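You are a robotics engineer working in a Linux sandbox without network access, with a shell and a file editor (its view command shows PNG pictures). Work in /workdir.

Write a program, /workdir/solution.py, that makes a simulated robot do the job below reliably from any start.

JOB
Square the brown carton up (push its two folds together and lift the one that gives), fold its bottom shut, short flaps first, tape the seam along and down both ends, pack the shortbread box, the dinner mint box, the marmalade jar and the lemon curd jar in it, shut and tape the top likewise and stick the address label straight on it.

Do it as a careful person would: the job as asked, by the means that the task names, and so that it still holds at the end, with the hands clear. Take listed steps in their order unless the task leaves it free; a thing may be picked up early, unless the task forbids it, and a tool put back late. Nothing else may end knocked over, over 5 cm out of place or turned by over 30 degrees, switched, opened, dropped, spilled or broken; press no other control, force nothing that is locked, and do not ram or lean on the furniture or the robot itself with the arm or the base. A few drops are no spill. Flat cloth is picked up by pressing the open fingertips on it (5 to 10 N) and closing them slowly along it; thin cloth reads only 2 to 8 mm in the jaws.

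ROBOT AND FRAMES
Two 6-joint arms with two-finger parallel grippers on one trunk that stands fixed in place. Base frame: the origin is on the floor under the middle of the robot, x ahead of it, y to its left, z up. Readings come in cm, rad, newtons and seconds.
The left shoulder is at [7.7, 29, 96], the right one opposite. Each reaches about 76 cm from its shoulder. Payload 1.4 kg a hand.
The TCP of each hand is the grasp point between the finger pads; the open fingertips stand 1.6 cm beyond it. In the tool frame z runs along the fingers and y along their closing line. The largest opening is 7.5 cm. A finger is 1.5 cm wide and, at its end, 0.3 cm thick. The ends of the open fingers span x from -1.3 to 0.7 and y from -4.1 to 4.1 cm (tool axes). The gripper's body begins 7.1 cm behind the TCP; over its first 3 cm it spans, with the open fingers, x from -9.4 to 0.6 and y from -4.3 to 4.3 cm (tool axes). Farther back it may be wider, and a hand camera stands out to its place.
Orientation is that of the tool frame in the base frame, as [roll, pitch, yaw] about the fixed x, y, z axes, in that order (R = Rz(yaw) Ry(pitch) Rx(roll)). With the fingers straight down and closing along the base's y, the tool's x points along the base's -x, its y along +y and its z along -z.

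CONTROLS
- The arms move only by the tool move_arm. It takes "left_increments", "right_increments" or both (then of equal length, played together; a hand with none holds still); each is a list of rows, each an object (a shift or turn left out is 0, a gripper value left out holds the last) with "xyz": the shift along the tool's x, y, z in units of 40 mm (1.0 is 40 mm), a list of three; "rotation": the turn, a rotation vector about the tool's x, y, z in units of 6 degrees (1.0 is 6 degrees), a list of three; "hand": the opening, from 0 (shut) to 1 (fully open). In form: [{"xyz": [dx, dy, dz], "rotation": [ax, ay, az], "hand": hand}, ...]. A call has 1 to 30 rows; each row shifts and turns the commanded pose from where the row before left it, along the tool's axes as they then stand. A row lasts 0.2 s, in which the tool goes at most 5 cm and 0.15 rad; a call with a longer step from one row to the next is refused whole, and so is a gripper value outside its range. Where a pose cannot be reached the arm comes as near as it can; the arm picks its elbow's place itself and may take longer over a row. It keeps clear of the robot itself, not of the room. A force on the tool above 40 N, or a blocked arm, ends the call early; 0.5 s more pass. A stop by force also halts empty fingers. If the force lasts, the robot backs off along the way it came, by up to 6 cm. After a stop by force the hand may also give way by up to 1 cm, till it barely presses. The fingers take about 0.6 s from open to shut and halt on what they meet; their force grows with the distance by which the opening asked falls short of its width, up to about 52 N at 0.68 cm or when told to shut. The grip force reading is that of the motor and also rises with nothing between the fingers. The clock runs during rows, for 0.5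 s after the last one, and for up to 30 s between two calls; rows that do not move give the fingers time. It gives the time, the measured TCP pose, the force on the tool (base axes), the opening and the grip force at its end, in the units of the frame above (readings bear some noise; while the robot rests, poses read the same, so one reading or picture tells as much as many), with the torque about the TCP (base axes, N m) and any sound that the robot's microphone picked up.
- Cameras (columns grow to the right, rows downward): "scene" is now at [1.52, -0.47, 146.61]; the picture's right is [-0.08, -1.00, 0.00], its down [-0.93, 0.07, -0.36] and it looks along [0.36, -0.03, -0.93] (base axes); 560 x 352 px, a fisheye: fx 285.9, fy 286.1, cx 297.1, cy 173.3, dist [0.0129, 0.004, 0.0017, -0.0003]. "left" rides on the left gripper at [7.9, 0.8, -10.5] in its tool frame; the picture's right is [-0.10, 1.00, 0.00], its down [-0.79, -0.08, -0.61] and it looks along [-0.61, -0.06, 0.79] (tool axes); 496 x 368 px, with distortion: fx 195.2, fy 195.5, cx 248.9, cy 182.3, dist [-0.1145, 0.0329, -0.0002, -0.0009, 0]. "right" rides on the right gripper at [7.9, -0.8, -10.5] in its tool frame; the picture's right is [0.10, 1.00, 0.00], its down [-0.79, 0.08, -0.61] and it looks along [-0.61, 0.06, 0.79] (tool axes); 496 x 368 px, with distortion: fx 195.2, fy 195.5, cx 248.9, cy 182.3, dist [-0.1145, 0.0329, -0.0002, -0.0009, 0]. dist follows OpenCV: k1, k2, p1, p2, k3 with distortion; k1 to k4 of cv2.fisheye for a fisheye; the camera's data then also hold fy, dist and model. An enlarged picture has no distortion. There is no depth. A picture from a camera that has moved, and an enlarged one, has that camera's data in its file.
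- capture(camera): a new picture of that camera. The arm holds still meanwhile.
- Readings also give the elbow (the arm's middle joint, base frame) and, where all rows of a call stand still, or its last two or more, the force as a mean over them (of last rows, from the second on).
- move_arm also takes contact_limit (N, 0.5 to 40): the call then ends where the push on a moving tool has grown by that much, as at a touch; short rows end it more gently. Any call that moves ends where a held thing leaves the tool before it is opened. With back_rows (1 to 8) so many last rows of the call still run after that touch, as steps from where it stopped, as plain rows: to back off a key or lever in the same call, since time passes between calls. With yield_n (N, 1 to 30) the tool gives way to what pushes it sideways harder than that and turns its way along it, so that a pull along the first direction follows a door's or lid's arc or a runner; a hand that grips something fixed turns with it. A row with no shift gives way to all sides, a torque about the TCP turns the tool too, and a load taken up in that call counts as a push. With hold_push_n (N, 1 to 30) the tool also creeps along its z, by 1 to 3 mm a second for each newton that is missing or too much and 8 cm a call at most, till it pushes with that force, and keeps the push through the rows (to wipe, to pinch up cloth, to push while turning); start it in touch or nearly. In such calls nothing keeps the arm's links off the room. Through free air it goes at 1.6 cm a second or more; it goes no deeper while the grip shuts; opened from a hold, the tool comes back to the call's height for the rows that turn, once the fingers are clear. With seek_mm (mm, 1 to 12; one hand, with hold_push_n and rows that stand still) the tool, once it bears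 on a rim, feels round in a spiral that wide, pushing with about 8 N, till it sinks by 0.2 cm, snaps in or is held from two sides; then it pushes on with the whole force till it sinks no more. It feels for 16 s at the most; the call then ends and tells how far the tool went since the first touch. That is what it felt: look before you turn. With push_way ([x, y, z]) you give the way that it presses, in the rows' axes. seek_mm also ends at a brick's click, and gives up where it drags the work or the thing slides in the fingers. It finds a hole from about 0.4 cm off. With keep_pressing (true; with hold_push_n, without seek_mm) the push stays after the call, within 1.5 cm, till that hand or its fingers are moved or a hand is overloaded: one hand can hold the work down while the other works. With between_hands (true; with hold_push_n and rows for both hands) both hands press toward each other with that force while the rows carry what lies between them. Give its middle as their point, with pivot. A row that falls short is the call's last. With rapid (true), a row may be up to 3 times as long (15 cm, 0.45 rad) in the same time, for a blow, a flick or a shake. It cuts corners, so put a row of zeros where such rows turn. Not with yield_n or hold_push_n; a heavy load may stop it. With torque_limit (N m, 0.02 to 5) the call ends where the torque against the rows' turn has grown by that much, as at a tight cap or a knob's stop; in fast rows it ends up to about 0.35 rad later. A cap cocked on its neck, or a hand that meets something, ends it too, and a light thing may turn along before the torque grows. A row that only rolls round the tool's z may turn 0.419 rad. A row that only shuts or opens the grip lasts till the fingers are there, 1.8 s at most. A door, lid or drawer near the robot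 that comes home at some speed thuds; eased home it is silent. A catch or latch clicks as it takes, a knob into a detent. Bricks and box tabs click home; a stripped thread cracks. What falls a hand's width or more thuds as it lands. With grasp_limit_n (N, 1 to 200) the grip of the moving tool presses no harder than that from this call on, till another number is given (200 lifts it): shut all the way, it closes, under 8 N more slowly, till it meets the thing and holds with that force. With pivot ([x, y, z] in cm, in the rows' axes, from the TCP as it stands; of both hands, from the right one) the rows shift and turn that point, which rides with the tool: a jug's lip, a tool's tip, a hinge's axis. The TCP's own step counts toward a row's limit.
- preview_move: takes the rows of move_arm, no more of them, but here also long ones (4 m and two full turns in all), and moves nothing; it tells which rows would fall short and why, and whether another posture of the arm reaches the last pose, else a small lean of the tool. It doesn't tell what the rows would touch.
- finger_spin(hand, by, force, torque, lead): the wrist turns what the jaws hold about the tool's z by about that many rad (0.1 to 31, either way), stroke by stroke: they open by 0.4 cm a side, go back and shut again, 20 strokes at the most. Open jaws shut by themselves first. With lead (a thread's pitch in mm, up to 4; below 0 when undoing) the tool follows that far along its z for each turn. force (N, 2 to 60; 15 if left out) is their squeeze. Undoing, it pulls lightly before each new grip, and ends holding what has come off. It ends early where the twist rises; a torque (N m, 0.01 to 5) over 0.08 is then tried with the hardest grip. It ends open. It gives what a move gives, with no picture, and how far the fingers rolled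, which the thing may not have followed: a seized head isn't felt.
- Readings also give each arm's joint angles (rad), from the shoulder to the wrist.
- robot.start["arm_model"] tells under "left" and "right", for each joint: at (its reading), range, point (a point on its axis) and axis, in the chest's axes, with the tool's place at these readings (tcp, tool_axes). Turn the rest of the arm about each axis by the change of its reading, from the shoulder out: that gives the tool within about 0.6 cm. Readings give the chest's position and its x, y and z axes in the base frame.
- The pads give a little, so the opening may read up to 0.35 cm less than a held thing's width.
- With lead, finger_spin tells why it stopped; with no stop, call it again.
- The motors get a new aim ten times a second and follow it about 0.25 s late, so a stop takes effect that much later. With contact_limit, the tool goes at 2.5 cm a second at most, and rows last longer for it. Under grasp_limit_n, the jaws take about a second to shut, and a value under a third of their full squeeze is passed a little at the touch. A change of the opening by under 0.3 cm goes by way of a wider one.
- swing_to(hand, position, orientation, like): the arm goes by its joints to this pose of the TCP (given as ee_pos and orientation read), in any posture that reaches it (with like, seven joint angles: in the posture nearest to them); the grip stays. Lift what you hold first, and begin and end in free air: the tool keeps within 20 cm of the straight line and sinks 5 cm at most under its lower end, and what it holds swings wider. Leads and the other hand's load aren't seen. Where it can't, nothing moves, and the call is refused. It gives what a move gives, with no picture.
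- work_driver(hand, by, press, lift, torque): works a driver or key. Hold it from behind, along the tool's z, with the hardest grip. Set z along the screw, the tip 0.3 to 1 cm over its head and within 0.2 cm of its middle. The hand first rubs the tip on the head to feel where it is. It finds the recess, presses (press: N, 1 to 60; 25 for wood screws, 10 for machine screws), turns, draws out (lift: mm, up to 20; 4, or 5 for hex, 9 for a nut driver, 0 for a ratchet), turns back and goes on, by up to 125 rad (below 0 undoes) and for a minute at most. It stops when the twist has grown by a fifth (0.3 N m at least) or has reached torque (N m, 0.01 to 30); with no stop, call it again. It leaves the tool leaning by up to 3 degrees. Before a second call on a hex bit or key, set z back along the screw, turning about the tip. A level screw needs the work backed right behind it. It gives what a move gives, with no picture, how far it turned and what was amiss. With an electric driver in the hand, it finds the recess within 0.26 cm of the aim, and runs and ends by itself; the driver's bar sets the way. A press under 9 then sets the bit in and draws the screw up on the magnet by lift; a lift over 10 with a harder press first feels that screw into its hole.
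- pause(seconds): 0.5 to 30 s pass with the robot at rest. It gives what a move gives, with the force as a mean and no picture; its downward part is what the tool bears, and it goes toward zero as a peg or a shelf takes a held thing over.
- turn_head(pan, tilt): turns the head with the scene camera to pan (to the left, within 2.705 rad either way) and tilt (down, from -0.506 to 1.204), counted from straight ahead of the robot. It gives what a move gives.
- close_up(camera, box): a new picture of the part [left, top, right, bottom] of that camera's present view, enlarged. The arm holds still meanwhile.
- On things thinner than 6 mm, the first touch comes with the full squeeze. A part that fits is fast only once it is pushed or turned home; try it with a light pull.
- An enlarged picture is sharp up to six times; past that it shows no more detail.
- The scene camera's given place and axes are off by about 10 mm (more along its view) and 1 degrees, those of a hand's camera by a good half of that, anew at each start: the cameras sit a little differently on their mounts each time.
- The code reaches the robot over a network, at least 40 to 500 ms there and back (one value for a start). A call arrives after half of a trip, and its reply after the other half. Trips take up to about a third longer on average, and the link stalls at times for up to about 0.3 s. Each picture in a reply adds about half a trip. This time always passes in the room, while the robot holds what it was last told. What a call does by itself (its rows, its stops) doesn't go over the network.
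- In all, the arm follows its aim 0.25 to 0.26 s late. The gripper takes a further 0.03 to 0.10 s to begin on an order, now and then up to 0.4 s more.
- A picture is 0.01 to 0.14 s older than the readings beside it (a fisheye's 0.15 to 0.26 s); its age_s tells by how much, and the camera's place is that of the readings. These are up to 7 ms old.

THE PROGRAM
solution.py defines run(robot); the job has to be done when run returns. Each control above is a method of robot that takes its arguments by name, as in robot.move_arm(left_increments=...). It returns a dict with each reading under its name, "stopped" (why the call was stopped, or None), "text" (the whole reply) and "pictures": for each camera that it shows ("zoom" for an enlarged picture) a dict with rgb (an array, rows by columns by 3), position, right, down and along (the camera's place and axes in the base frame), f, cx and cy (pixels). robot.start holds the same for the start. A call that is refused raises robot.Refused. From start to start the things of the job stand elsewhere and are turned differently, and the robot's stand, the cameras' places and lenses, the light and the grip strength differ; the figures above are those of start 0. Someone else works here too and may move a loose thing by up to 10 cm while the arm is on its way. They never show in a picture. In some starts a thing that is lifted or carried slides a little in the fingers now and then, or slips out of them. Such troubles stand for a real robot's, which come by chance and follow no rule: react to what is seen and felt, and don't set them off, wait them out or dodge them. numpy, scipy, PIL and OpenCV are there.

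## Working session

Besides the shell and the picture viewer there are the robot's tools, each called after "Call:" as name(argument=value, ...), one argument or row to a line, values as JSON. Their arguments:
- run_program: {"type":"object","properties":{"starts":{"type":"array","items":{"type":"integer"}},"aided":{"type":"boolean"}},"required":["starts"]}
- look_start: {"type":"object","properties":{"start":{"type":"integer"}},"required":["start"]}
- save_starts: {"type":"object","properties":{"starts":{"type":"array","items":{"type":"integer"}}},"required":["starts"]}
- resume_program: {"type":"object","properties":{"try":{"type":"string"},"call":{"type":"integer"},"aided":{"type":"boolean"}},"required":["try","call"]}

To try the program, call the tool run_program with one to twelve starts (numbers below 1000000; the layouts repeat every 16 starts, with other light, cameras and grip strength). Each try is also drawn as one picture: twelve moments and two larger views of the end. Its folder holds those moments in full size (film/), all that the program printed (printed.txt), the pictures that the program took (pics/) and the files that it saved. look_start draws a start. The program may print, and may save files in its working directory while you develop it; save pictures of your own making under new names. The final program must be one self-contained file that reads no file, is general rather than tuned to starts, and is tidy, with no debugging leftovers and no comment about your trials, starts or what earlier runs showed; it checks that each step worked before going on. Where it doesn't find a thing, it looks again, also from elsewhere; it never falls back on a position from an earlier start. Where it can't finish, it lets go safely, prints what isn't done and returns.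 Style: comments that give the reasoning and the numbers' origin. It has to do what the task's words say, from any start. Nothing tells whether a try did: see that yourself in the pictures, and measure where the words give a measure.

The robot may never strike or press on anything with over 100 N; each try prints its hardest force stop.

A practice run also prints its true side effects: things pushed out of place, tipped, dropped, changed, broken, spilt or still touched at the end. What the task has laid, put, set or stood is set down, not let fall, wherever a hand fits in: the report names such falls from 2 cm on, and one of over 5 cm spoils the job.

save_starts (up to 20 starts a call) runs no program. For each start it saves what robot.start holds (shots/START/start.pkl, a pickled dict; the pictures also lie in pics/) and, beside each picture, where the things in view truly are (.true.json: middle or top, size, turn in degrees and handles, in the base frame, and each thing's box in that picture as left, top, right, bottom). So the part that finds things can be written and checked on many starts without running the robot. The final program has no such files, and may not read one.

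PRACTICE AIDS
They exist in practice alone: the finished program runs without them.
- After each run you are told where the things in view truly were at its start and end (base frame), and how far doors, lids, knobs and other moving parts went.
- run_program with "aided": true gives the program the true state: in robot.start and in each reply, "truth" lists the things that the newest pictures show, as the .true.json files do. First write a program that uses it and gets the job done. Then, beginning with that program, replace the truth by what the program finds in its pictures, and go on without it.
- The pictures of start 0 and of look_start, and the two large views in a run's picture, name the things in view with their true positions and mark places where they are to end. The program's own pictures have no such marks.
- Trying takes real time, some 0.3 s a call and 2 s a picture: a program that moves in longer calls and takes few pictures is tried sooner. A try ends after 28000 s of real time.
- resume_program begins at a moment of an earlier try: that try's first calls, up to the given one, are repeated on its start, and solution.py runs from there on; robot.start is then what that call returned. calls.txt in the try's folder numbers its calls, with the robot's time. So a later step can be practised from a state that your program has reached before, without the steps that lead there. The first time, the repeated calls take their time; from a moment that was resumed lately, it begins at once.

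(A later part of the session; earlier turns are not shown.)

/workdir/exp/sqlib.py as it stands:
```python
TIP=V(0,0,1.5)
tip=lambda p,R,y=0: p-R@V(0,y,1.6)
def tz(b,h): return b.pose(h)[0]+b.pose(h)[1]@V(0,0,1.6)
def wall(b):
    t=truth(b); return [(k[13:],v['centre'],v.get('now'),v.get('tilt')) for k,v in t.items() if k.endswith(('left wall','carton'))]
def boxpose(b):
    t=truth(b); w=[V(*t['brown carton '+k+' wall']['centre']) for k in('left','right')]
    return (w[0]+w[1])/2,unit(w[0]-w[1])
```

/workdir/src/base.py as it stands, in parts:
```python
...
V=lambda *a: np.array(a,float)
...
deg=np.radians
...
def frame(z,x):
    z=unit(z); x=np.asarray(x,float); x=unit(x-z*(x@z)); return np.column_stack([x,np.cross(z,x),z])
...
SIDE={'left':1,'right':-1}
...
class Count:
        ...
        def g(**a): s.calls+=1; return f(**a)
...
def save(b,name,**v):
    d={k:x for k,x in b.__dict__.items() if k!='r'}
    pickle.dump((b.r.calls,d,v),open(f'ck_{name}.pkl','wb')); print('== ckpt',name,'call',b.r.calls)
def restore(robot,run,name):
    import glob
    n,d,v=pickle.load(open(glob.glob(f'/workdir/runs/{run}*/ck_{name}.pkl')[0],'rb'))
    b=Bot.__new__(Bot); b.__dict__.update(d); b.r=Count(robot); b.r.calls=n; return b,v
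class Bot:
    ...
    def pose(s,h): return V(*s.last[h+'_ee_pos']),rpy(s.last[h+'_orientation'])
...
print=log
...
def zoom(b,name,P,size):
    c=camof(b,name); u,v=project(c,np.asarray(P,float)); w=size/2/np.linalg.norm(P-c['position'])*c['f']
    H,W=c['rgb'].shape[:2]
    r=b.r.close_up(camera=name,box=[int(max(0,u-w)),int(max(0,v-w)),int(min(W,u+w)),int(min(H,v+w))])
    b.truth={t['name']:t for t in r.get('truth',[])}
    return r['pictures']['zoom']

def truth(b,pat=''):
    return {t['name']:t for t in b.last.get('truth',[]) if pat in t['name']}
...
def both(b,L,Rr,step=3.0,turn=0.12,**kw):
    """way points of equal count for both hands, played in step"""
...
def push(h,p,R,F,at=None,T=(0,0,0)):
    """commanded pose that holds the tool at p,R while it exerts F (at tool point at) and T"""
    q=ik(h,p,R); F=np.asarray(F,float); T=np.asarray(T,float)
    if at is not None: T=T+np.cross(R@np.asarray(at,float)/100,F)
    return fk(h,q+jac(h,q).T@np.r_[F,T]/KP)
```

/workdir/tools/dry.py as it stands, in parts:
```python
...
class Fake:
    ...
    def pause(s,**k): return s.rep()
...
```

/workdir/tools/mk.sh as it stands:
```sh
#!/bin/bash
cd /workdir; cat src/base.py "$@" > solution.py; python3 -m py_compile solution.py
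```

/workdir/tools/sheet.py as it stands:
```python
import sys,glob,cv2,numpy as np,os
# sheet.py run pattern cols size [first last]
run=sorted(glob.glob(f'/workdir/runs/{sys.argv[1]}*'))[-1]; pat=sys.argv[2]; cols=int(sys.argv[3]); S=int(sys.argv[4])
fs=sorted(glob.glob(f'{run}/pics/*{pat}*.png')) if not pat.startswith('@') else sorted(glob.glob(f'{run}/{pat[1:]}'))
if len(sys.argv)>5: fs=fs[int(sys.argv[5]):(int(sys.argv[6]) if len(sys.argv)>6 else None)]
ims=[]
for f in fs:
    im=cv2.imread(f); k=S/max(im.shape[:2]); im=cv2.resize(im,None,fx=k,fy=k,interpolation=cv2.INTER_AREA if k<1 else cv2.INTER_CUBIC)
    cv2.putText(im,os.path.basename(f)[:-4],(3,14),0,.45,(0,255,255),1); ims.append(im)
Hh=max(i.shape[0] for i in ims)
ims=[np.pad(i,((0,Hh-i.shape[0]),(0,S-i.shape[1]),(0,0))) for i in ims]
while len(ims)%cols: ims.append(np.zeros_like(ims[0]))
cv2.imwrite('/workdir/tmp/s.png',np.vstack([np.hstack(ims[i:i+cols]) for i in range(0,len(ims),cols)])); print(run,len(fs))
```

```bash
cd /workdir; ls runs | tail -1; cat runs/019*/log.txt | cut -c1-220; python3 tools/sheet.py 019 zoom 4 450 1
```

```text
019_start0
[44.   2.3 92.6] [0.11 0.99 0.  ]
0 C[35.5, 4.1, 87.6] y-96.0 t90 babf=0 baw=96 frbf=0 frtf=1 lebf=1 letf=0 lew=84 ribf=-0 ritf=-0 riw=84
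0 C[35.5, 4.1, 87.6] y-96.0 t90 babf=0 baw=96 frbf=0 frtf=1 lebf=1 letf=0 lew=84 ribf=-0 ritf=-0 riw=84
20 C[34.6, 5.4, 87.6] y-87.0 t90 babf=-0 baw=112 frbf=0 frtf=1 lebf=4 letf=0 lew=68 ribf=6 ritf=-0 riw=68
40 C[33.9, 7.9, 87.6] y-75.0 t90 babf=-2 batf=0 baw=134 frbf=-1 frtf=1 lebf=4 letf=0 lew=46 ribf=5 ritf=-0 riw=46
60 C[33.4, 7.9, 87.6] y-63.0 t90 babf=-1 batf=-0 baw=144 frbf=-1 lebf=1 letf=0 lew=36 ribf=2 ritf=-0 riw=36
80 C[33.1, 7.2, 87.6] y-56.0 t90 babf=0 batf=-0 baw=147 frbf=-1 lebf=1 letf=0 lew=33 ribf=1 ritf=-0 riw=33
90 C[33.4, 6.2, 87.6] y-52.0 t90 babf=0 batf=-0 baw=149 frbf=-1 lebf=1 letf=0 lew=31 ribf=2 ritf=-0 riw=31
70 C[32.8, 5.5, 87.6] y-49.0 t88 babf=0 batf=-0 baw=143 frbf=-1 lebf=1 letf=0 lew=37 ribf=1 ritf=-0 riw=37
50 C[32.4, 5.2, 87.6] y-49.0 t87 babf=0 batf=-0 baw=136 frbf=-1 lebf=1 letf=0 lew=44 ribf=1 ritf=-0 riw=44
30 C[32.6, 5.3, 87.6] y-48.0 t89 babf=0 batf=-0 baw=132 frbf=-1 lebf=1 letf=0 lew=48 ribf=1 ritf=-0 riw=48
70 C[31.7, 3.7, 87.6] y-45.0 t90 babf=1 batf=-0 baw=132 frbf=-1 lebf=1 letf=0 lew=48 ribf=1 ritf=-0 riw=48
100 C[31.7, 4.2, 87.6] y-41.0 t90 babf=1 batf=-1 baw=142 frbf=-1 lebf=1 letf=0 lew=38 ribf=1 ritf=-0 riw=38
120 C[31.7, 4.2, 87.6] y-41.0 t90 babf=1 batf=-0 baw=142 frbf=-1 lebf=1 letf=0 lew=38 ribf=1 ritf=-0 riw=38
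135 C[31.8, 4.2, 87.6] y-41.0 t90 babf=1 batf=-0 baw=142 frbf=-1 lebf=1 letf=0 lew=38 ribf=1 ritf=-0 riw=38
100 C[31.7, 4.2, 87.6] y-41.0 t90 babf=1 batf=-1 baw=142 frbf=-1 lebf=1 lew=38 ribf=1 ritf=-0 riw=38
70 C[31.3, 3.3, 87.7] y-43.0 t90 babf=1 batf=-0 baw=132 frbf=-1 lebf=1 lew=48 ribf=1 ritf=-0 riw=48
40 C[31.3, 3.3, 87.6] y-43.0 t90 babf=1 batf=-0 baw=132 frbf=-1 lebf=1 lew=48 ribf=1 ritf=-0 riw=48
C[31.3, 3.3, 87.6] y-43.0 t90 babf=1 batf=-0 baw=132 frbf=-1 lebf=1 lew=48 ribf=1 ritf=-0 riw=48
== ckpt short call 65
== ckpt long0 call 67
/workdir/runs/019_start0 4
```

View /workdir/tmp/s.png

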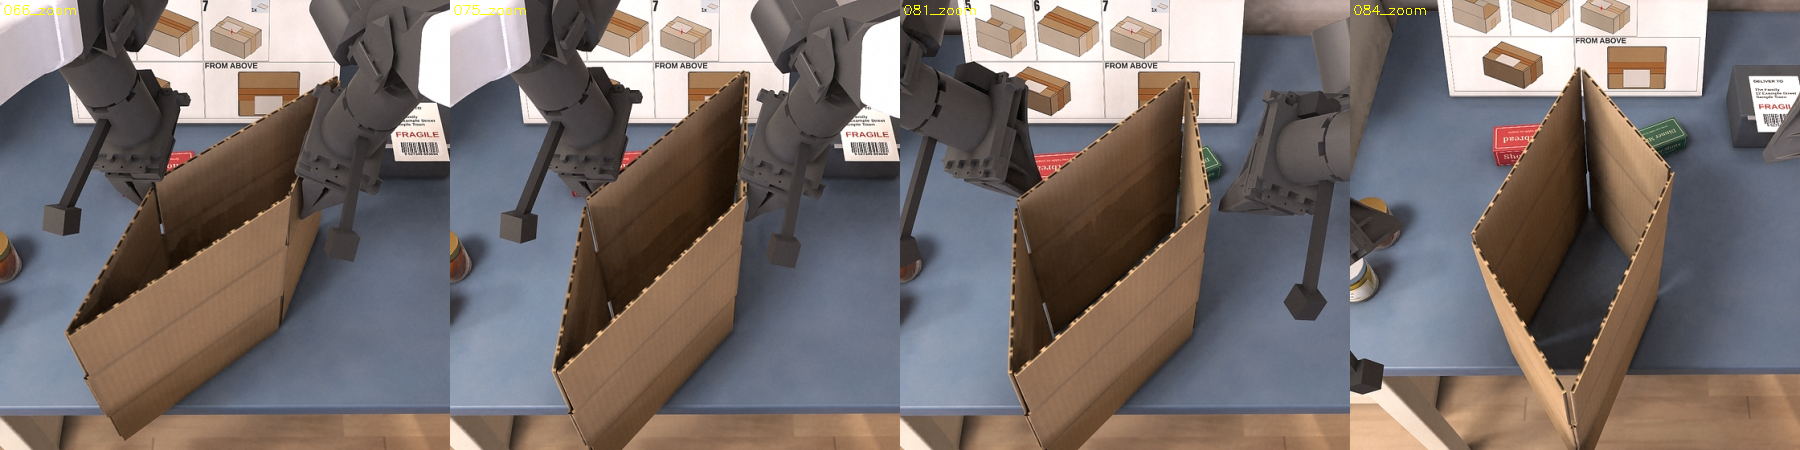

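```bash
cd /workdir; cat >> exp/sqlib.py <<'EOF'
def IN(inw,be): return frame(inw*np.sin(deg(be))-Z*np.cos(deg(be)),inw*np.cos(deg(be))+Z*np.sin(deg(be)))
EDGE=V(.7,0,1.6)
edge=lambda p,R: p-R@EDGE
def flaps(b):
    t=truth(b); g=lambda k:t.get('brown carton '+k,{}).get('now',np.nan)
    c=t.get('brown carton',{})
    return f"C{c.get('centre')} y{c.get('yaw')} t{c.get('tilt')} wall {g('left wall'):.0f}/{g('right wall'):.0f} bot "+' '.join(f"{g(k+' bottom flap'):.0f}" for k in('left','right','front','back'))+' top '+' '.join(f"{g(k+' top flap'):.0f}" for k in('left','right','front','back'))
EOF
cat > exp/e16.py <<'EOF'
def run(robot):
    b,v=restore(robot,'018','stand'); z0=v['z0']
    B,ey=boxpose(b); B[2]=92.6; print(B,ey); ex=np.cross(ey,Z)
    def fold(a,r=6,off=.35,F=0):
        w=[]; P=[]
        for s,h in((1,'left'),(-1,'right')):
            R=IN(-s*ey,np.interp(a,[0,90,130],[55,25,20])); n=s*ey*np.cos(deg(a))+Z*np.sin(deg(a))
            p=B+s*ey*11.9+r*(-s*ey*np.sin(deg(a))+Z*np.cos(deg(a)))+off*n; P.append(p)
            w.append([(*push(h,edge(p,R),R,-F*n,EDGE),1)])
        both(b,*w,step=2); print(a,F,flaps(b),[b.pose(h)[0]+b.pose(h)[1]@EDGE-p for h,p in zip(SIDE,P)])
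    fold(0,off=4)
    fold(0)
    for a,F in ((10,2),(20,2),(30,2),(45,2),(60,2),(75,2),(90,2)): fold(a,F=F)
    zoom(b,'scene',B,45)
    for a in (70,50,30,15): fold(a)
    for a in (70,100,120,135): fold(a,r=5,F=2)
    zoom(b,'scene',B,45)
    for a in (100,70,40): fold(a,r=5)
    b.last=b.r.pause(seconds=3); zoom(b,'scene',B,45); print(flaps(b))
    save(b,'short',z0=z0)
EOF
tools/mk.sh exp/sqlib.py exp/e16.py
```

```text
(no output)
```

Call:
resume_program(
  try="018_start0",
  call=44,
  aided=true,
)

```text
start 0: the program crashed; ended at 52 s after 6 calls; force stops 0; side effects: gift carton left bottom is still touched; gift carton right bottom is still touched; picture: runs/020_start0/film.png
truly, at the start (base frame, cm): shortbread box middle [65.5, 14.0, 75.8], turned 95.0 degrees; brown carton inside top [43.0, 0.0, 82.8], turned -90.0 degrees; dinner mint box middle [66.2, -5.2, 75.5], turned 116.0 degrees; marmalade jar middle [49.9, 34.3, 77.0], turned 111.0 degrees; lemon curd jar middle [41.6, 35.6, 77.0], turned -94.0 degrees; address label middle [68.5, -23.5, 81.5], turned -90.0 degrees; brown carton left bottom flap middle [38.5, 3.5, 74.9], turned to 0.0 degrees (shut 90.0, open 0.0); brown carton front bottom flap middle [38.1, 0.0, 74.2], turned to 0.0 degrees (shut 90.0, open 0.0); brown carton left wall middle [47.5, 3.5, 74.9], turned to 2.0 degrees (shut 90.0, open 0.0); red tape gun middle [51.4, -41.6, 76.9], turned 10.0 degrees; brown carton right bottom flap middle [38.5, -20.5, 74.5], turned to -0.0 degrees (shut 90.0, open 0.0); brown carton left top flap middle [56.5, 3.5, 74.9], turned to 0.0 degrees (shut 90.0, open 0.0); brown carton back bottom flap middle [38.1, -17.0, 75.2], turned to 0.0 degrees (shut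 90.0, open 0.0); brown carton back wall middle [47.5, -17.0, 75.2], turned to 178.0 degrees (shut 90.0, open 0.0); microwave timer dial middle [58.0, 46.6, 100.7], turned to 0.0 degrees (shut 0.0, open 300.0); microwave power dial middle [58.0, 46.6, 110.4], turned to 180.0 degrees (shut 0.0, open 180.0)
truly, at the end (base frame, cm): brown carton middle [35.5, 2.9, 87.6], turned -95.0 degrees; shortbread box middle [65.5, 14.0, 75.8], turned 95.0 degrees; brown carton inside top [44.1, 2.2, 92.1], turned -95.0 degrees; marmalade jar middle [49.9, 34.3, 77.0], turned 111.0 degrees; lemon curd jar middle [41.6, 35.6, 77.0], turned -94.0 degrees; address label middle [68.5, -23.5, 81.5], turned -90.0 degrees; brown carton left bottom flap middle [44.8, 11.3, 95.8], turned to 37.0 degrees (shut 90.0, open 0.0); brown carton right bottom flap middle [43.3, -7.8, 95.7], turned to 37.5 degrees (shut 90.0, open 0.0); brown carton left wall middle [45.2, 13.8, 87.6], turned to 86.7 degrees (shut 90.0, open 0.0); brown carton right wall middle [43.0, -10.4, 87.6], turned to 86.7 degrees (shut 90.0, open 0.0); brown carton back bottom flap middle [52.7, 0.4, 97.0], turned to 0.0 degrees (shut 90.0, open 0.0); brown carton front bottom flap middle [35.5, 2.9, 97.0], turned to 0.0 degrees (shut 90.0, open 0.0); brown carton back wall middle [52.7, 0.4, 87.6], turned to 93.3 degrees (shut 90.0, open 0.0); brown carton left top flap middle [45.2, 13.8, 78.7], turned to 0.0 degrees (shut 90.0, open 0.0); brown carton right top flap middle [43.0, -10.4, 78.7], turned to -0.0 degrees (shut 90.0, open 0.0); brown carton front top flap middle [35.5, 2.9, 78.3], turned to 0.9 degrees (shut 90.0, open 0.0)
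truly, parts that move: brown carton left bottom flap turns from 90 (shut) to 0 (open) degrees: 0 at the start, 0 to 37 on the way, 37 at the end; brown carton front bottom flap turns from 90 (shut) to 0 (open) degrees: 0 at the start, 0 to 0 on the way, 0 at the end; brown carton left wall turns from 90 (shut) to 0 (open) degrees: 2 at the start, 2 to 86.7 on the way, 86.7 at the end; brown carton right bottom flap turns from 90 (shut) to 0 (open) degrees: -0 at the start, -0 to 37.5 on the way, 37.5 at the end; brown carton left top flap turns from 90 (shut) to 0 (open) degrees: 0 at the start, 0 to 0 on the way, 0 at the end; brown carton back bottom flap turns from 90 (shut) to 0 (open) degrees: 0 at the start, 0 to 0 on the way, 0 at the end; brown carton back wall turns from 90 (shut) to 0 (open) degrees: 178 at the start, 93.3 to 178 on the way, 93.3 at the end; microwave timer dial turns from 0 (shut) to 300 (open) degrees: 0 at the start, 0 to 0 on the way, 0 at the end
Traceback (most recent call last):
  File "solution.py", line 213, in run
    for a,F in ((10,2),(20,2),(30,2),(45,2),(60,2),(75,2),(90,2)): fold(a,F=F)
                                                                   ~~~~^^^^^^^
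  File "solution.py", line 210, in fold
    both(b,*w,step=2); print(a,F,flaps(b),[b.pose(h)[0]+b.pose(h)[1]@EDGE-p for h,p in zip(SIDE,P)])
    ~~~~^^^^^^^^^^^^^
  File "solution.py", line 163, in both
    return b.play(P,**kw)
           ~~~~~~^^^^^^^^
  File "solution.py", line 78, in play
    k=int(np.argmin(m)); raise RuntimeError(f'unreachable {h} row {k}/{len(v)} {v[k][0]} {ik(h,*v[k][:2])}')
                         ^^^^^^^^^^^^^^^^^^^^^^^^^^^^^^^^^^^^^^^^^^^^^^^^^^^^^^^^^^^^^^^^^^^^^^^^^^^^^^^^^^^
RuntimeError: unreachable right row 0/1 [42.85 -6.06 96.09] [0.3  0.35 1.71 0.83 1.03 2.05]
```

```bash
cd /workdir; ls runs | tail -1; cat runs/020*/log.txt | cut -c1-220; python3 tools/sheet.py 020 zoom 4 450 1
```

```text
020_start0
[44.   2.3 92.6] [0.11 0.99 0.  ]
0 0 C[35.5, 4.1, 87.6] y-96.0 t90 wall 84/84 bot 1 -0 0 0 top 0 -0 1 nan [array([ 0.02, -0.12, -0.3 ]), array([ 0.  ,  0.08, -0.29])]
0 0 C[35.5, 3.8, 87.6] y-96.0 t90 wall 83/83 bot 1 1 0 0 top 0 -0 1 nan [array([-0.03,  0.28, -0.11]), array([ 0.08, -0.13, -0.09])]
10 2 C[35.4, 3.0, 87.6] y-95.0 t90 wall 87/87 bot 7 8 0 0 top 0 -0 1 nan [array([-0.05,  0.08,  0.02]), array([ 0.21, -0.25, -0.14])]
20 2 C[35.4, 3.0, 87.6] y-95.0 t90 wall 87/87 bot 13 16 0 0 top 0 -0 1 nan [array([-0.  ,  0.44,  0.15]), array([ 0.24, -0.5 , -0.03])]
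30 2 C[35.4, 3.0, 87.6] y-95.0 t90 wall 87/87 bot 21 23 0 0 top 0 -0 1 nan [array([0.05, 0.58, 0.3 ]), array([ 0.25, -0.62,  0.11])]
45 2 C[35.5, 2.9, 87.6] y-95.0 t90 wall 87/87 bot 37 37 0 0 top 0 -0 1 nan [array([0.06, 0.36, 0.45]), array([ 0.36, -0.6 ,  0.29])]
Traceback (most recent call last):
  File "/workdir/tools/sheet.py", line 10, in <module>
    Hh=max(i.shape[0] for i in ims)
ValueError: max() iterable argument is empty
```

View /workdir/tmp/s.png

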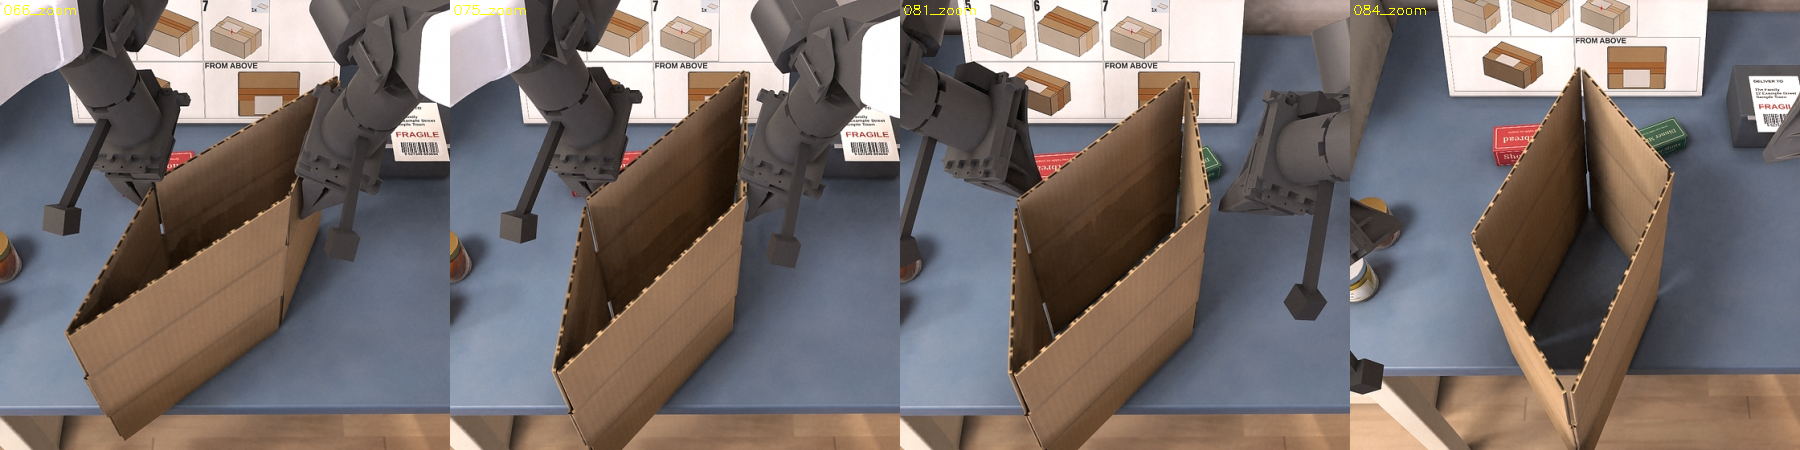

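```bash
cd /workdir; ls; ls exp tools src runs; cat src/base.py
```

```text
__pycache__
exp
pics
runs
shots
solution.py
src
start0
tmp
tools
exp:
e1.py
e10.py
e11.py
e12.py
e13.py
e14.py
e15.py
e16.py
e2.py
e3.py
e4.py
e5.py
e6.py
e7.py
e8.py
e9.py
gunlib.py
sqlib.py

runs:
002_start1
003_start5
004_start5
005_start0
006_start6
007_start5
008_start6
009_start6
010_start13
011_start13
012_start0
013_start0
014_start0
015_start0
016_start0
017_start0
018_start0
019_start0
020_start0

src:
base.py

tools:
dry.py
kin_fit.py
mk.sh
rect.py
sheet.py
tab.py
import numpy as np, cv2, json, pickle
from scipy.spatial.transform import Rotation as Ro
np.set_printoptions(precision=2,suppress=True,linewidth=200)
V=lambda *a: np.array(a,float)
X,Y,Z=np.eye(3)
deg=np.radians
def unit(v): v=np.asarray(v,float); return v/np.linalg.norm(v)
def rot(axis,a): return Ro.from_rotvec(unit(axis)*a).as_matrix()
def rvec(R): return Ro.from_matrix(R).as_rotvec()
def rpy(o): return Ro.from_euler('xyz',o).as_matrix()
def frame(z,x):
    z=unit(z); x=np.asarray(x,float); x=unit(x-z*(x@z)); return np.column_stack([x,np.cross(z,x),z])
DOWN=frame(-Z,-X)
SIDE={'left':1,'right':-1}
LO=V(-2.583,-1.536,0.035,-1.536,0.035,-2.059); HI=V(3.019,2.059,3.054,1.536,3.107,2.059)
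def ik(hand,p,R):
    s=SIDE[hand]
    w=p-4.4*R[:,0]-16.63*R[:,2]-V(6,30*s,96)
    az=np.arctan2(w[1],w[0]); Rl=rot(Z,-az)@R
    z=Rl[:,2]; b=np.arcsin(np.clip(z[1],-1,1)); th=np.arctan2(-z[0],-z[2])
    M=(rot(Y,th)@rot(X,b)).T@Rl@DOWN.T
    roll=np.arctan2(M[1,0],M[0,0])
    r=np.hypot(w[0],w[1])-2+7.4*np.sin(th); h=w[2]+7.4*np.cos(th)
    L1,L2,off=26.4,np.hypot(24.5,6),np.arctan2(6,24.5)
    d=np.hypot(r,h); c=(d*d-L1*L1-L2*L2)/(2*L1*L2)
    if abs(c)>1: return None
    e=np.arccos(c); q2=np.arctan2(r,h)-np.arctan2(L2*np.sin(e),L1+L2*np.cos(e)); q4=e+off
    q5=th-q2-q4+np.pi
    q5=(q5+np.pi)%(2*np.pi)-np.pi
    return V(-s*az,q2,q4,q5,np.pi/2+s*b,s*roll)
def margin(hand,p,R):
    q=ik(hand,p,R)
    if q is None: return -1.
    lo=LO.copy(); lo[2]=0.24
    return min((q-lo).min(),(HI-q).min())
def fk(hand,q,all=False):
    s=SIDE[hand]
    R1=rot(Z,-s*q[0]); a=V(6,30*s,96)+R1@V(2,0,0)
    R2=R1@rot(Y,q[1]); b=a+R2@V(0,0,26.4)
    R3=R2@rot(Y,q[2]-np.pi/2); c=b+R3@V(24.5,0,6)
    R4=R3@rot(Y,q[3]-np.pi/2); w=c+R4@V(0,0,-7.4)
    R=R4@rot(X,s*(q[4]-np.pi/2))@rot(Z,s*q[5])@DOWN
    p=w+R@V(4.4,0,16.63)
    return (a,b,c,w,p,R) if all else (p,R)
class Count:
    def __init__(s,r): s._r=r; s.calls=0; s.start=r.start; s.Refused=r.Refused
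    def __getattr__(s,k):
        f=getattr(s._r,k)
        def g(**a): s.calls+=1; return f(**a)
        return g
def save(b,name,**v):
    d={k:x for k,x in b.__dict__.items() if k!='r'}
    pickle.dump((b.r.calls,d,v),open(f'ck_{name}.pkl','wb')); print('== ckpt',name,'call',b.r.calls)
def restore(robot,run,name):
    import glob
    n,d,v=pickle.load(open(glob.glob(f'/workdir/runs/{run}*/ck_{name}.pkl')[0],'rb'))
    b=Bot.__new__(Bot); b.__dict__.update(d); b.r=Count(robot); b.r.calls=n; return b,v
class Bot:
    def __init__(s,robot):
        s.r=Count(robot); s.last=robot.start; s.n=0
        s.cmd={h:s.pose(h) for h in SIDE}
    def pose(s,h): return V(*s.last[h+'_ee_pos']),rpy(s.last[h+'_orientation'])
    def force(s,h): return V(*s.last[h+'_force'])
    def joints(s,h): return np.delete(V(*s.last[h+'_joint angles']),2)
    def rows(s,h,path):
        p,R=s.cmd[h]; out=[]
        for q,Q,g in path:
            row={'xyz':(R.T@(q-p)/4).tolist(),'rotation':(rvec(R.T@Q)/deg(6)).tolist()}
            if g is not None: row['hand']=float(np.clip(g,0,1))
            out.append(row); p,R=q,Q
        return out
    def play(s,paths,**kw):
        n=max(len(v) for v in paths.values())
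        paths={h:v+[v[-1]]*(n-len(v)) for h,v in paths.items()}
        for h,v in paths.items():
            m=[margin(h,p,R) for p,R,g in v]
            if min(m)<0.02:
                k=int(np.argmin(m)); raise RuntimeError(f'unreachable {h} row {k}/{len(v)} {v[k][0]} {ik(h,*v[k][:2])}')
        for i in range(0,n,30):
            a={h+'_increments':s.rows(h,v[i:i+30]) for h,v in paths.items()}
            s.last=s.r.move_arm(**a,**kw); s.n+=1
            short=[l for l in s.last['text'].split('\n') if 'short by' in l or 'out of reach' in l]
            if s.last['stopped'] or short:
                print('STOP',s.last['stopped'],short)
                for h in (SIDE if s.last['stopped'] else paths): s.cmd[h]=s.pose(h)
                return False
            for h,v in paths.items(): s.cmd[h]=v[i:i+30][-1][:2]
        return True
    def line(s,h,way,step=3.0,turn=0.12,g=None):
        p,R=s.cmd[h]; out=[]
        for w in way:
            q=p if w[0] is None else np.asarray(w[0],float); Q=R if w[1] is None else w[1]
            gg=w[2] if len(w)>2 else g
            v=rvec(Q@R.T); n=max(1,int(np.ceil(max(np.linalg.norm(q-p)/step,np.linalg.norm(v)/turn))))
            out+=[(p+(q-p)*k/n,Ro.from_rotvec(v*k/n).as_matrix()@R,gg) for k in range(1,n+1)]
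            p,R=q,Q
        return out
    def go(s,h,p=None,R=None,g=None,step=3.0,turn=0.12,**kw):
        return s.play({h:s.line(h,[(p,R)],step,turn,g)},**kw)
    def show(s,h,tag=''):
        p,R=s.pose(h); c,C=s.cmd[h]
        print(tag,h,'t',s.last['time'],'p',p,'err',p-c,'rerr',np.degrees(rvec(R@C.T)),'F',s.force(h),'T',s.last[h+'_torque'],'gap',s.last[h+'_finger_gap'],s.last[h+'_grasp_force'],'q',s.joints(h))
import time, builtins
_LOG=None
def log(*a):
    global _LOG
    if _LOG is None: _LOG=open('log.txt','w')
    builtins.print(*a,file=_LOG,flush=True)
print=log
def project(c,P):
    d=np.atleast_2d(P)-c['position']; x,y,z=d@c['right'],d@c['down'],d@c['along']
    k=c.get('dist')
    if c.get('model')=='fisheye':
        r=np.hypot(x,y)+1e-12; t=np.arctan2(r,z); s=t*(1+k[0]*t**2+k[1]*t**4+k[2]*t**6+k[3]*t**8)/r; u,v=x*s,y*s
    else:
        u,v=x/z,y/z
        if k is not None:
            r2=u*u+v*v; s=1+k[0]*r2+k[1]*r2**2+k[4]*r2**3
            u,v=u*s+2*k[2]*u*v+k[3]*(r2+2*u*u),v*s+k[2]*(r2+2*v*v)+2*k[3]*u*v
    o=np.column_stack([c['cx']+c['f']*u,c['cy']+c.get('fy',c['f'])*v])
    return o[0] if np.ndim(P)==1 else o
def camof(b,name):
    if name=='scene': return b.scene
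    c=dict(b.hcam[name]); p,R=b.pose(name); p0,R0=b.hpose[name]; M=R@R0.T
    for k in('right','down','along'): c[k]=M@c[k]
    c['position']=p+M@(c['position']-p0); return c
def setup(b):
    st=b.r.start
    pics=dict(st.get('pictures') or {})
    for n in('scene','left','right'):
        if n not in pics: pics[n]=b.r.capture(camera=n)['pictures'][n]
    b.scene=pics['scene']; b.hcam={h:pics[h] for h in SIDE}; b.hpose={h:b.pose(h) for h in SIDE}
def head(b,pan,tilt):
    b.last=b.r.turn_head(pan=pan,tilt=tilt); b.scene=b.r.capture(camera='scene')['pictures']['scene']
def zoom(b,name,P,size):
    c=camof(b,name); u,v=project(c,np.asarray(P,float)); w=size/2/np.linalg.norm(P-c['position'])*c['f']
    H,W=c['rgb'].shape[:2]
    r=b.r.close_up(camera=name,box=[int(max(0,u-w)),int(max(0,v-w)),int(min(W,u+w)),int(min(H,v+w))])
    b.truth={t['name']:t for t in r.get('truth',[])}
    return r['pictures']['zoom']

def truth(b,pat=''):
    return {t['name']:t for t in b.last.get('truth',[]) if pat in t['name']}
def ctruth(ts):
    if isinstance(ts,dict): ts=ts.values()
    o=[]
    for t in ts:
        n=t['name']
        if n=='brown carton': o.append(f"C{t['centre']} y{t['yaw']} t{t['tilt']}")
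        elif n.startswith('brown carton') and 'now' in t: o.append(''.join(w[0] if i else w[:2] for i,w in enumerate(n.split()[2:]))+f"={t['now']:.0f}")
    return ' '.join(sorted(o))
def both(b,L,Rr,step=3.0,turn=0.12,**kw):
    """way points of equal count for both hands, played in step"""
    P={'left':[],'right':[]}; cur={h:b.cmd[h] for h in SIDE}
    for wl,wr in zip(L,Rr):
        w={'left':wl,'right':wr}; n=1; e={}
        for h in SIDE:
            p,R=cur[h]; q=p if w[h][0] is None else np.asarray(w[h][0],float); Q=R if w[h][1] is None else w[h][1]
            v=rvec(Q@R.T); e[h]=(q,Q,v); n=max(n,int(np.ceil(max(np.linalg.norm(q-p)/step,np.linalg.norm(v)/turn))))
        for h in SIDE:
            p,R=cur[h]; q,Q,v=e[h]; g=w[h][2] if len(w[h])>2 else None
            P[h]+=[(p+(q-p)*k/n,Ro.from_rotvec(v*k/n).as_matrix()@R,g) for k in range(1,n+1)]; cur[h]=(q,Q)
    return b.play(P,**kw)
def sync(b,h,p,R):
    b.last=b.r.swing_to(hand=h,position=list(map(float,p)),orientation=Ro.from_matrix(R).as_euler('xyz').tolist()); b.cmd[h]=(np.array(p,float),R)
def jline(h,a,b_,g=None,step=3.5,turn=0.13):
    qa,qb=ik(h,*a),ik(h,*b_)
    if qb is None: raise RuntimeError(f'unreachable {h} {b_[0]}')
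    n=1
    while True:
        P=[fk(h,qa+(qb-qa)*k/n) for k in range(n+1)]
        if all(np.linalg.norm(u[0]-v[0])<=step and np.linalg.norm(rvec(u[1].T@v[1]))<=turn for u,v in zip(P,P[1:])): return [(p,R,g) for p,R in P[1:]]
        n+=1
def jgo(b,h,p,R,g=None,**kw): return b.play({h:jline(h,b.cmd[h],(np.asarray(p,float),R),g)},**kw)
def jac(h,q):
    p,R=fk(h,q); J=np.zeros((6,6))
    for i in range(6):
        d=np.zeros(6); d[i]=1e-5; p2,R2=fk(h,q+d); J[:3,i]=(p2-p)/1e-5/100; J[3:,i]=rvec(R2@R.T)/1e-5
    return J
KP=V(80,80,80,10,10,10)
def push(h,p,R,F,at=None,T=(0,0,0)):
    """commanded pose that holds the tool at p,R while it exerts F (at tool point at) and T"""
    q=ik(h,p,R); F=np.asarray(F,float); T=np.asarray(T,float)
    if at is not None: T=T+np.cross(R@np.asarray(at,float)/100,F)
    return fk(h,q+jac(h,q).T@np.r_[F,T]/KP)
```

```bash
cd /workdir; cat exp/sqlib.py; echo ------; cat exp/gunlib.py; echo ------; cat exp/e16.py; echo -----; cat exp/e13.py; echo ----; cat exp/e14.py; echo; echo ----; cat exp/e11.py
```

```text
TIP=V(0,0,1.5)
tip=lambda p,R,y=0: p-R@V(0,y,1.6)
def tz(b,h): return b.pose(h)[0]+b.pose(h)[1]@V(0,0,1.6)
def wall(b):
    t=truth(b); return [(k[13:],v['centre'],v.get('now'),v.get('tilt')) for k,v in t.items() if k.endswith(('left wall','carton'))]
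def boxpose(b):
    t=truth(b); w=[V(*t['brown carton '+k+' wall']['centre']) for k in('left','right')]
    return (w[0]+w[1])/2,unit(w[0]-w[1])
def IN(inw,be): return frame(inw*np.sin(deg(be))-Z*np.cos(deg(be)),inw*np.cos(deg(be))+Z*np.sin(deg(be)))
EDGE=V(.7,0,1.6)
edge=lambda p,R: p-R@EDGE
def flaps(b):
    t=truth(b); g=lambda k:t.get('brown carton '+k,{}).get('now',np.nan)
    c=t.get('brown carton',{})
    return f"C{c.get('centre')} y{c.get('yaw')} t{c.get('tilt')} wall {g('left wall'):.0f}/{g('right wall'):.0f} bot "+' '.join(f"{g(k+' bottom flap'):.0f}" for k in('left','right','front','back'))+' top '+' '.join(f"{g(k+' top flap'):.0f}" for k in('left','right','front','back'))
------
ROLLER=V(14.1,-5,0); COM=V(-9.6,4.5,0); MG=4.4
def gunpose(t):
    Rg=rot(Z,deg(t['yaw'])); return V(*t['centre'])+Rg@ROLLER,Rg
class Gun:
    def __init__(s,b,G,Rg):
        s.b=b; p,R=b.pose('right'); s.o=R.T@(G-p); s.M=R.T@Rg
    def tool(s,G,Rg,F=V(0,0,0),w=1.):
        R=Rg@s.M.T; p=G-R@s.o; W=V(0,0,MG*w)
        T=(np.cross(G-p,F)+np.cross(G+Rg@COM-p,W))/100
        if ik('right',p,R) is None: raise RuntimeError(f'gun pose out of reach {p}')
        return push('right',p,R,F+W,T=T)
    def now(s):
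        p,R=s.b.pose('right'); return p+R@s.o,R@s.M
def upright(t,a):
    hd=np.cos(deg(a))*t+np.sin(deg(a))*Z; zg=np.cross(Z,t); return np.column_stack([-hd,np.cross(zg,-hd),zg])
from scipy.optimize import least_squares
def truegun(t,R0):
    c=V(*t['centre']); hd=V(*t['handles'][0])-c
    def f(v):
        R=Ro.from_rotvec(v).as_matrix()@R0; e=V(np.cos(deg(t['yaw'])),np.sin(deg(t['yaw'])),0)
        hz=np.abs(R[2])@V(30.7,12.5,5.8)
        return np.r_[(R@V(-9.34,-1.7,0)-hd)/.05,(np.degrees(np.arccos(R[2,2]))-t['tilt'])/.3,np.cross(e,R[:,0])[2]/(.005*np.hypot(*R[:2,0])+1e-3),(hz-np.diff(t['foot_top_z']))/.1,v*.1]
    R=Ro.from_rotvec(least_squares(f,np.zeros(3)).x).as_matrix()@R0
    return c+R@ROLLER,R
def recal(gun,b,tag=''):
    g,R=gun.now(); G,Rg=truegun(truth(b)['red tape gun'],R)
    print('   true-est',tag,G-g,np.degrees(rvec(Rg@R.T)),'q',b.joints('right'))
    gun.__init__(b,G,Rg)
------
def run(robot):
    b,v=restore(robot,'018','stand'); z0=v['z0']
    B,ey=boxpose(b); B[2]=92.6; print(B,ey); ex=np.cross(ey,Z)
    def fold(a,r=6,off=.35,F=0):
        w=[]; P=[]
        for s,h in((1,'left'),(-1,'right')):
            R=IN(-s*ey,np.interp(a,[0,90,130],[55,25,20])); n=s*ey*np.cos(deg(a))+Z*np.sin(deg(a))
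            p=B+s*ey*11.9+r*(-s*ey*np.sin(deg(a))+Z*np.cos(deg(a)))+off*n; P.append(p)
            w.append([(*push(h,edge(p,R),R,-F*n,EDGE),1)])
        both(b,*w,step=2); print(a,F,flaps(b),[b.pose(h)[0]+b.pose(h)[1]@EDGE-p for h,p in zip(SIDE,P)])
    fold(0,off=4)
    fold(0)
    for a,F in ((10,2),(20,2),(30,2),(45,2),(60,2),(75,2),(90,2)): fold(a,F=F)
    zoom(b,'scene',B,45)
    for a in (70,50,30,15): fold(a)
    for a in (70,100,120,135): fold(a,r=5,F=2)
    zoom(b,'scene',B,45)
    for a in (100,70,40): fold(a,r=5)
    b.last=b.r.pause(seconds=3); zoom(b,'scene',B,45); print(flaps(b))
    save(b,'short',z0=z0)
-----
def run(robot):
    b,v=restore(robot,'016','over'); O=v['O']; z0=v['z0']
    C=V(48,2.4,74)
    def cl(F,x,zl,zr,th=0,back=0):
        RL=rot(Y,deg(th))@rot(X,deg(-42))@DOWN; RR=rot(Y,deg(th))@rot(X,deg(42))@DOWN
        pl=C+V(x,12.3+back,zl+z0[0]); pr=C+V(x,-12.3-back,zr+z0[1])
        both(b,[push('left',tip(pl,RL),RL,-F*Y+Z*(F>0)*.6,TIP)],[push('right',tip(pr,RR),RR,F*Y+Z*(F>0)*.6,TIP)],step=2)
        print(F,x,zl,zr,th,'L',tz(b,'left')-pl,'R',tz(b,'right')-pr,ctruth(truth(b)),wall(b)[-1][1],truth(b).get('brown carton left bottom flap',{}).get('centre'))
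    cl(0,-3,7.5,14,-20,.3); cl(0,-3,8.3,9.2,-20); cl(12,-3,8.3,9,-20)
    zoom(b,'scene',C+V(0,0,8),50)
    for x,z,th in ((-3,11,-20),(-3,14,-20),(-3,17,-20),(-3,20,-20),(-4,20,-10),(-5,20,0),(-7,20,10)): cl(12,x,z,z+.6,th)
    zoom(b,'scene',C+V(0,0,12),50)
    save(b,'hang',C=C,z0=z0)
    for F in (8,6,4): cl(F,-7,20,20.6,10)
----
def run(robot):
    b,v=restore(robot,'017','hang'); C=v['C']; z0=v['z0']
    def cl(F,x,zl,zr,th=0,back=0,dx=0):
        RL=rot(Y,deg(th))@rot(X,deg(-42))@DOWN; RR=rot(Y,deg(th))@rot(X,deg(42))@DOWN
        pl=C+V(x+dx,12.3+back,zl+z0[0]); pr=C+V(x-dx,-12.3-back,zr+z0[1])
        both(b,[push('left',tip(pl,RL),RL,-F*Y+Z*(F>0)*.6,TIP)],[push('right',tip(pr,RR),RR,F*Y+Z*(F>0)*.6,TIP)],step=2)
        print(F,x,zl,zr,th,'L',tz(b,'left')-pl,'R',tz(b,'right')-pr,ctruth(truth(b)),wall(b)[-1][1])
    cl(12,-5,17.5,17.5,10); cl(12,-5,16,16,10); cl(0,-5,16,16,10,1); cl(0,-5,16,16,0,5)
    b.last=b.r.pause(seconds=3); zoom(b,'scene',C+V(-5,0,16),50); print(ctruth(truth(b)))
    save(b,'stand',z0=z0)
    B,ey=boxpose(b); B[2]=92.6; print(B,ey)
    t=truth(b); n=V(*t['brown carton left bottom flap']['axis']); n=unit(np.cross(n,Z)); n*=np.sign(n@Y); print('n',n)
    def fold(a,r=6,off=.5):
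        w=[]
        for s in(1,-1):
            R=frame(-s*n*np.sin(deg(tl:=np.interp(a,[0,60,100],[42,30,8])))-Z*np.cos(deg(tl)),np.cross(Z,n))
            p=B+s*ey*11.8+r*(-s*n*np.sin(deg(a))+Z*np.cos(deg(a)))+off*(s*n*np.cos(deg(a))+Z*np.sin(deg(a)))
            w.append([(tip(p,R),R)])
        both(b,*w,step=2); print(a,ctruth(truth(b)))
    fold(0,off=3)
    for a in (0,20,40,60,80,90): fold(a)
    zoom(b,'scene',B,45)
    for a in (110,130): fold(a,r=5)
    zoom(b,'scene',B,45)
    for a in (100,70,40): fold(a,r=5)
    b.last=b.r.pause(seconds=3); zoom(b,'scene',B,45); print(ctruth(truth(b)))
    save(b,'short',z0=z0)

----
def run(robot):
    b=Bot(robot); setup(b)
    head(b,0,1.0)
    O=V(46.5,0,74)
    RL=rot(X,deg(-10))@DOWN; RR=rot(X,deg(10))@DOWN
    jgo(b,'left',V(32,20,98),DOWN,g=0)
    both(b,[(tip(O+V(0,17.4,9),RL),RL,0),(tip(O+V(0,17.4,1),RL),RL,0)],[(tip(O+V(0,-30.4,9),RR),RR,0),(tip(O+V(0,-30.4,0),RR),RR,0),])
    b.go('right',tip(O+V(0,-26.2,0),RR),step=1)
    O[1]=truth(b)['brown carton left wall']['centre'][1]-3.5; print(O)
    RL=rot(X,deg(-28))@DOWN; RR=rot(X,deg(28))@DOWN
    both(b,[(tip(O+V(0,13.2,1),RL),RL,0),(tip(O+V(0,13.2,-.8),RL),RL,0)],[(tip(O+V(0,-30.2,1),RR),RR,0),(tip(O+V(0,-30.2,-.8),RR),RR,0),])
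    z0=[tz(b,'left')[2]-74,tz(b,'right')[2]-74]; print('table',z0)
    def sq(F,th,back=0,zl=.3):
        RL=rot(X,deg(-28-max(0,th-80)*.9))@DOWN; RR=rot(X,deg(28))@DOWN
        r=17-np.clip((th-25)/35,0,1)*1.5
        pl=O+V(0,12.2,zl+z0[0]); pr=O+V(0,-12.2-r*np.cos(deg(th)),.3+r*np.sin(deg(th))+z0[1]); u=unit(pl-pr)
        L=push('left',tip(pl+Y*back,RL),RL,-F*u,TIP); R=push('right',tip(pr-back*u,RR),RR,F*u,TIP)
        ok=both(b,[L],[R],step=3)
        print(F,th,'L',tz(b,'left')-V(0,0,74+z0[0]),'R',tz(b,'right')-V(0,0,74+z0[1]),wall(b))
    sq(0,2,.8); sq(0,2,-.5); sq(5,2); sq(26,2); sq(26,6); sq(20,13); sq(10,25)
    zoom(b,'scene',O+V(0,-4,8),60)
    sq(4,40)
    for th in (55,70,80,90): sq(2,th)
    save(b,'sq90',O=O,z0=z0)
    for th in (100,110,120,130): sq(2,th,zl=.8)
    zoom(b,'scene',O+V(0,-4,8),50)
    for th in (120,110,100,90,80,70,60,50,40): sq(0,th,zl=.8)
    b.last=b.r.pause(seconds=5); print(ctruth(truth(b)))
    zoom(b,'scene',O+V(0,-4,8),50)
```

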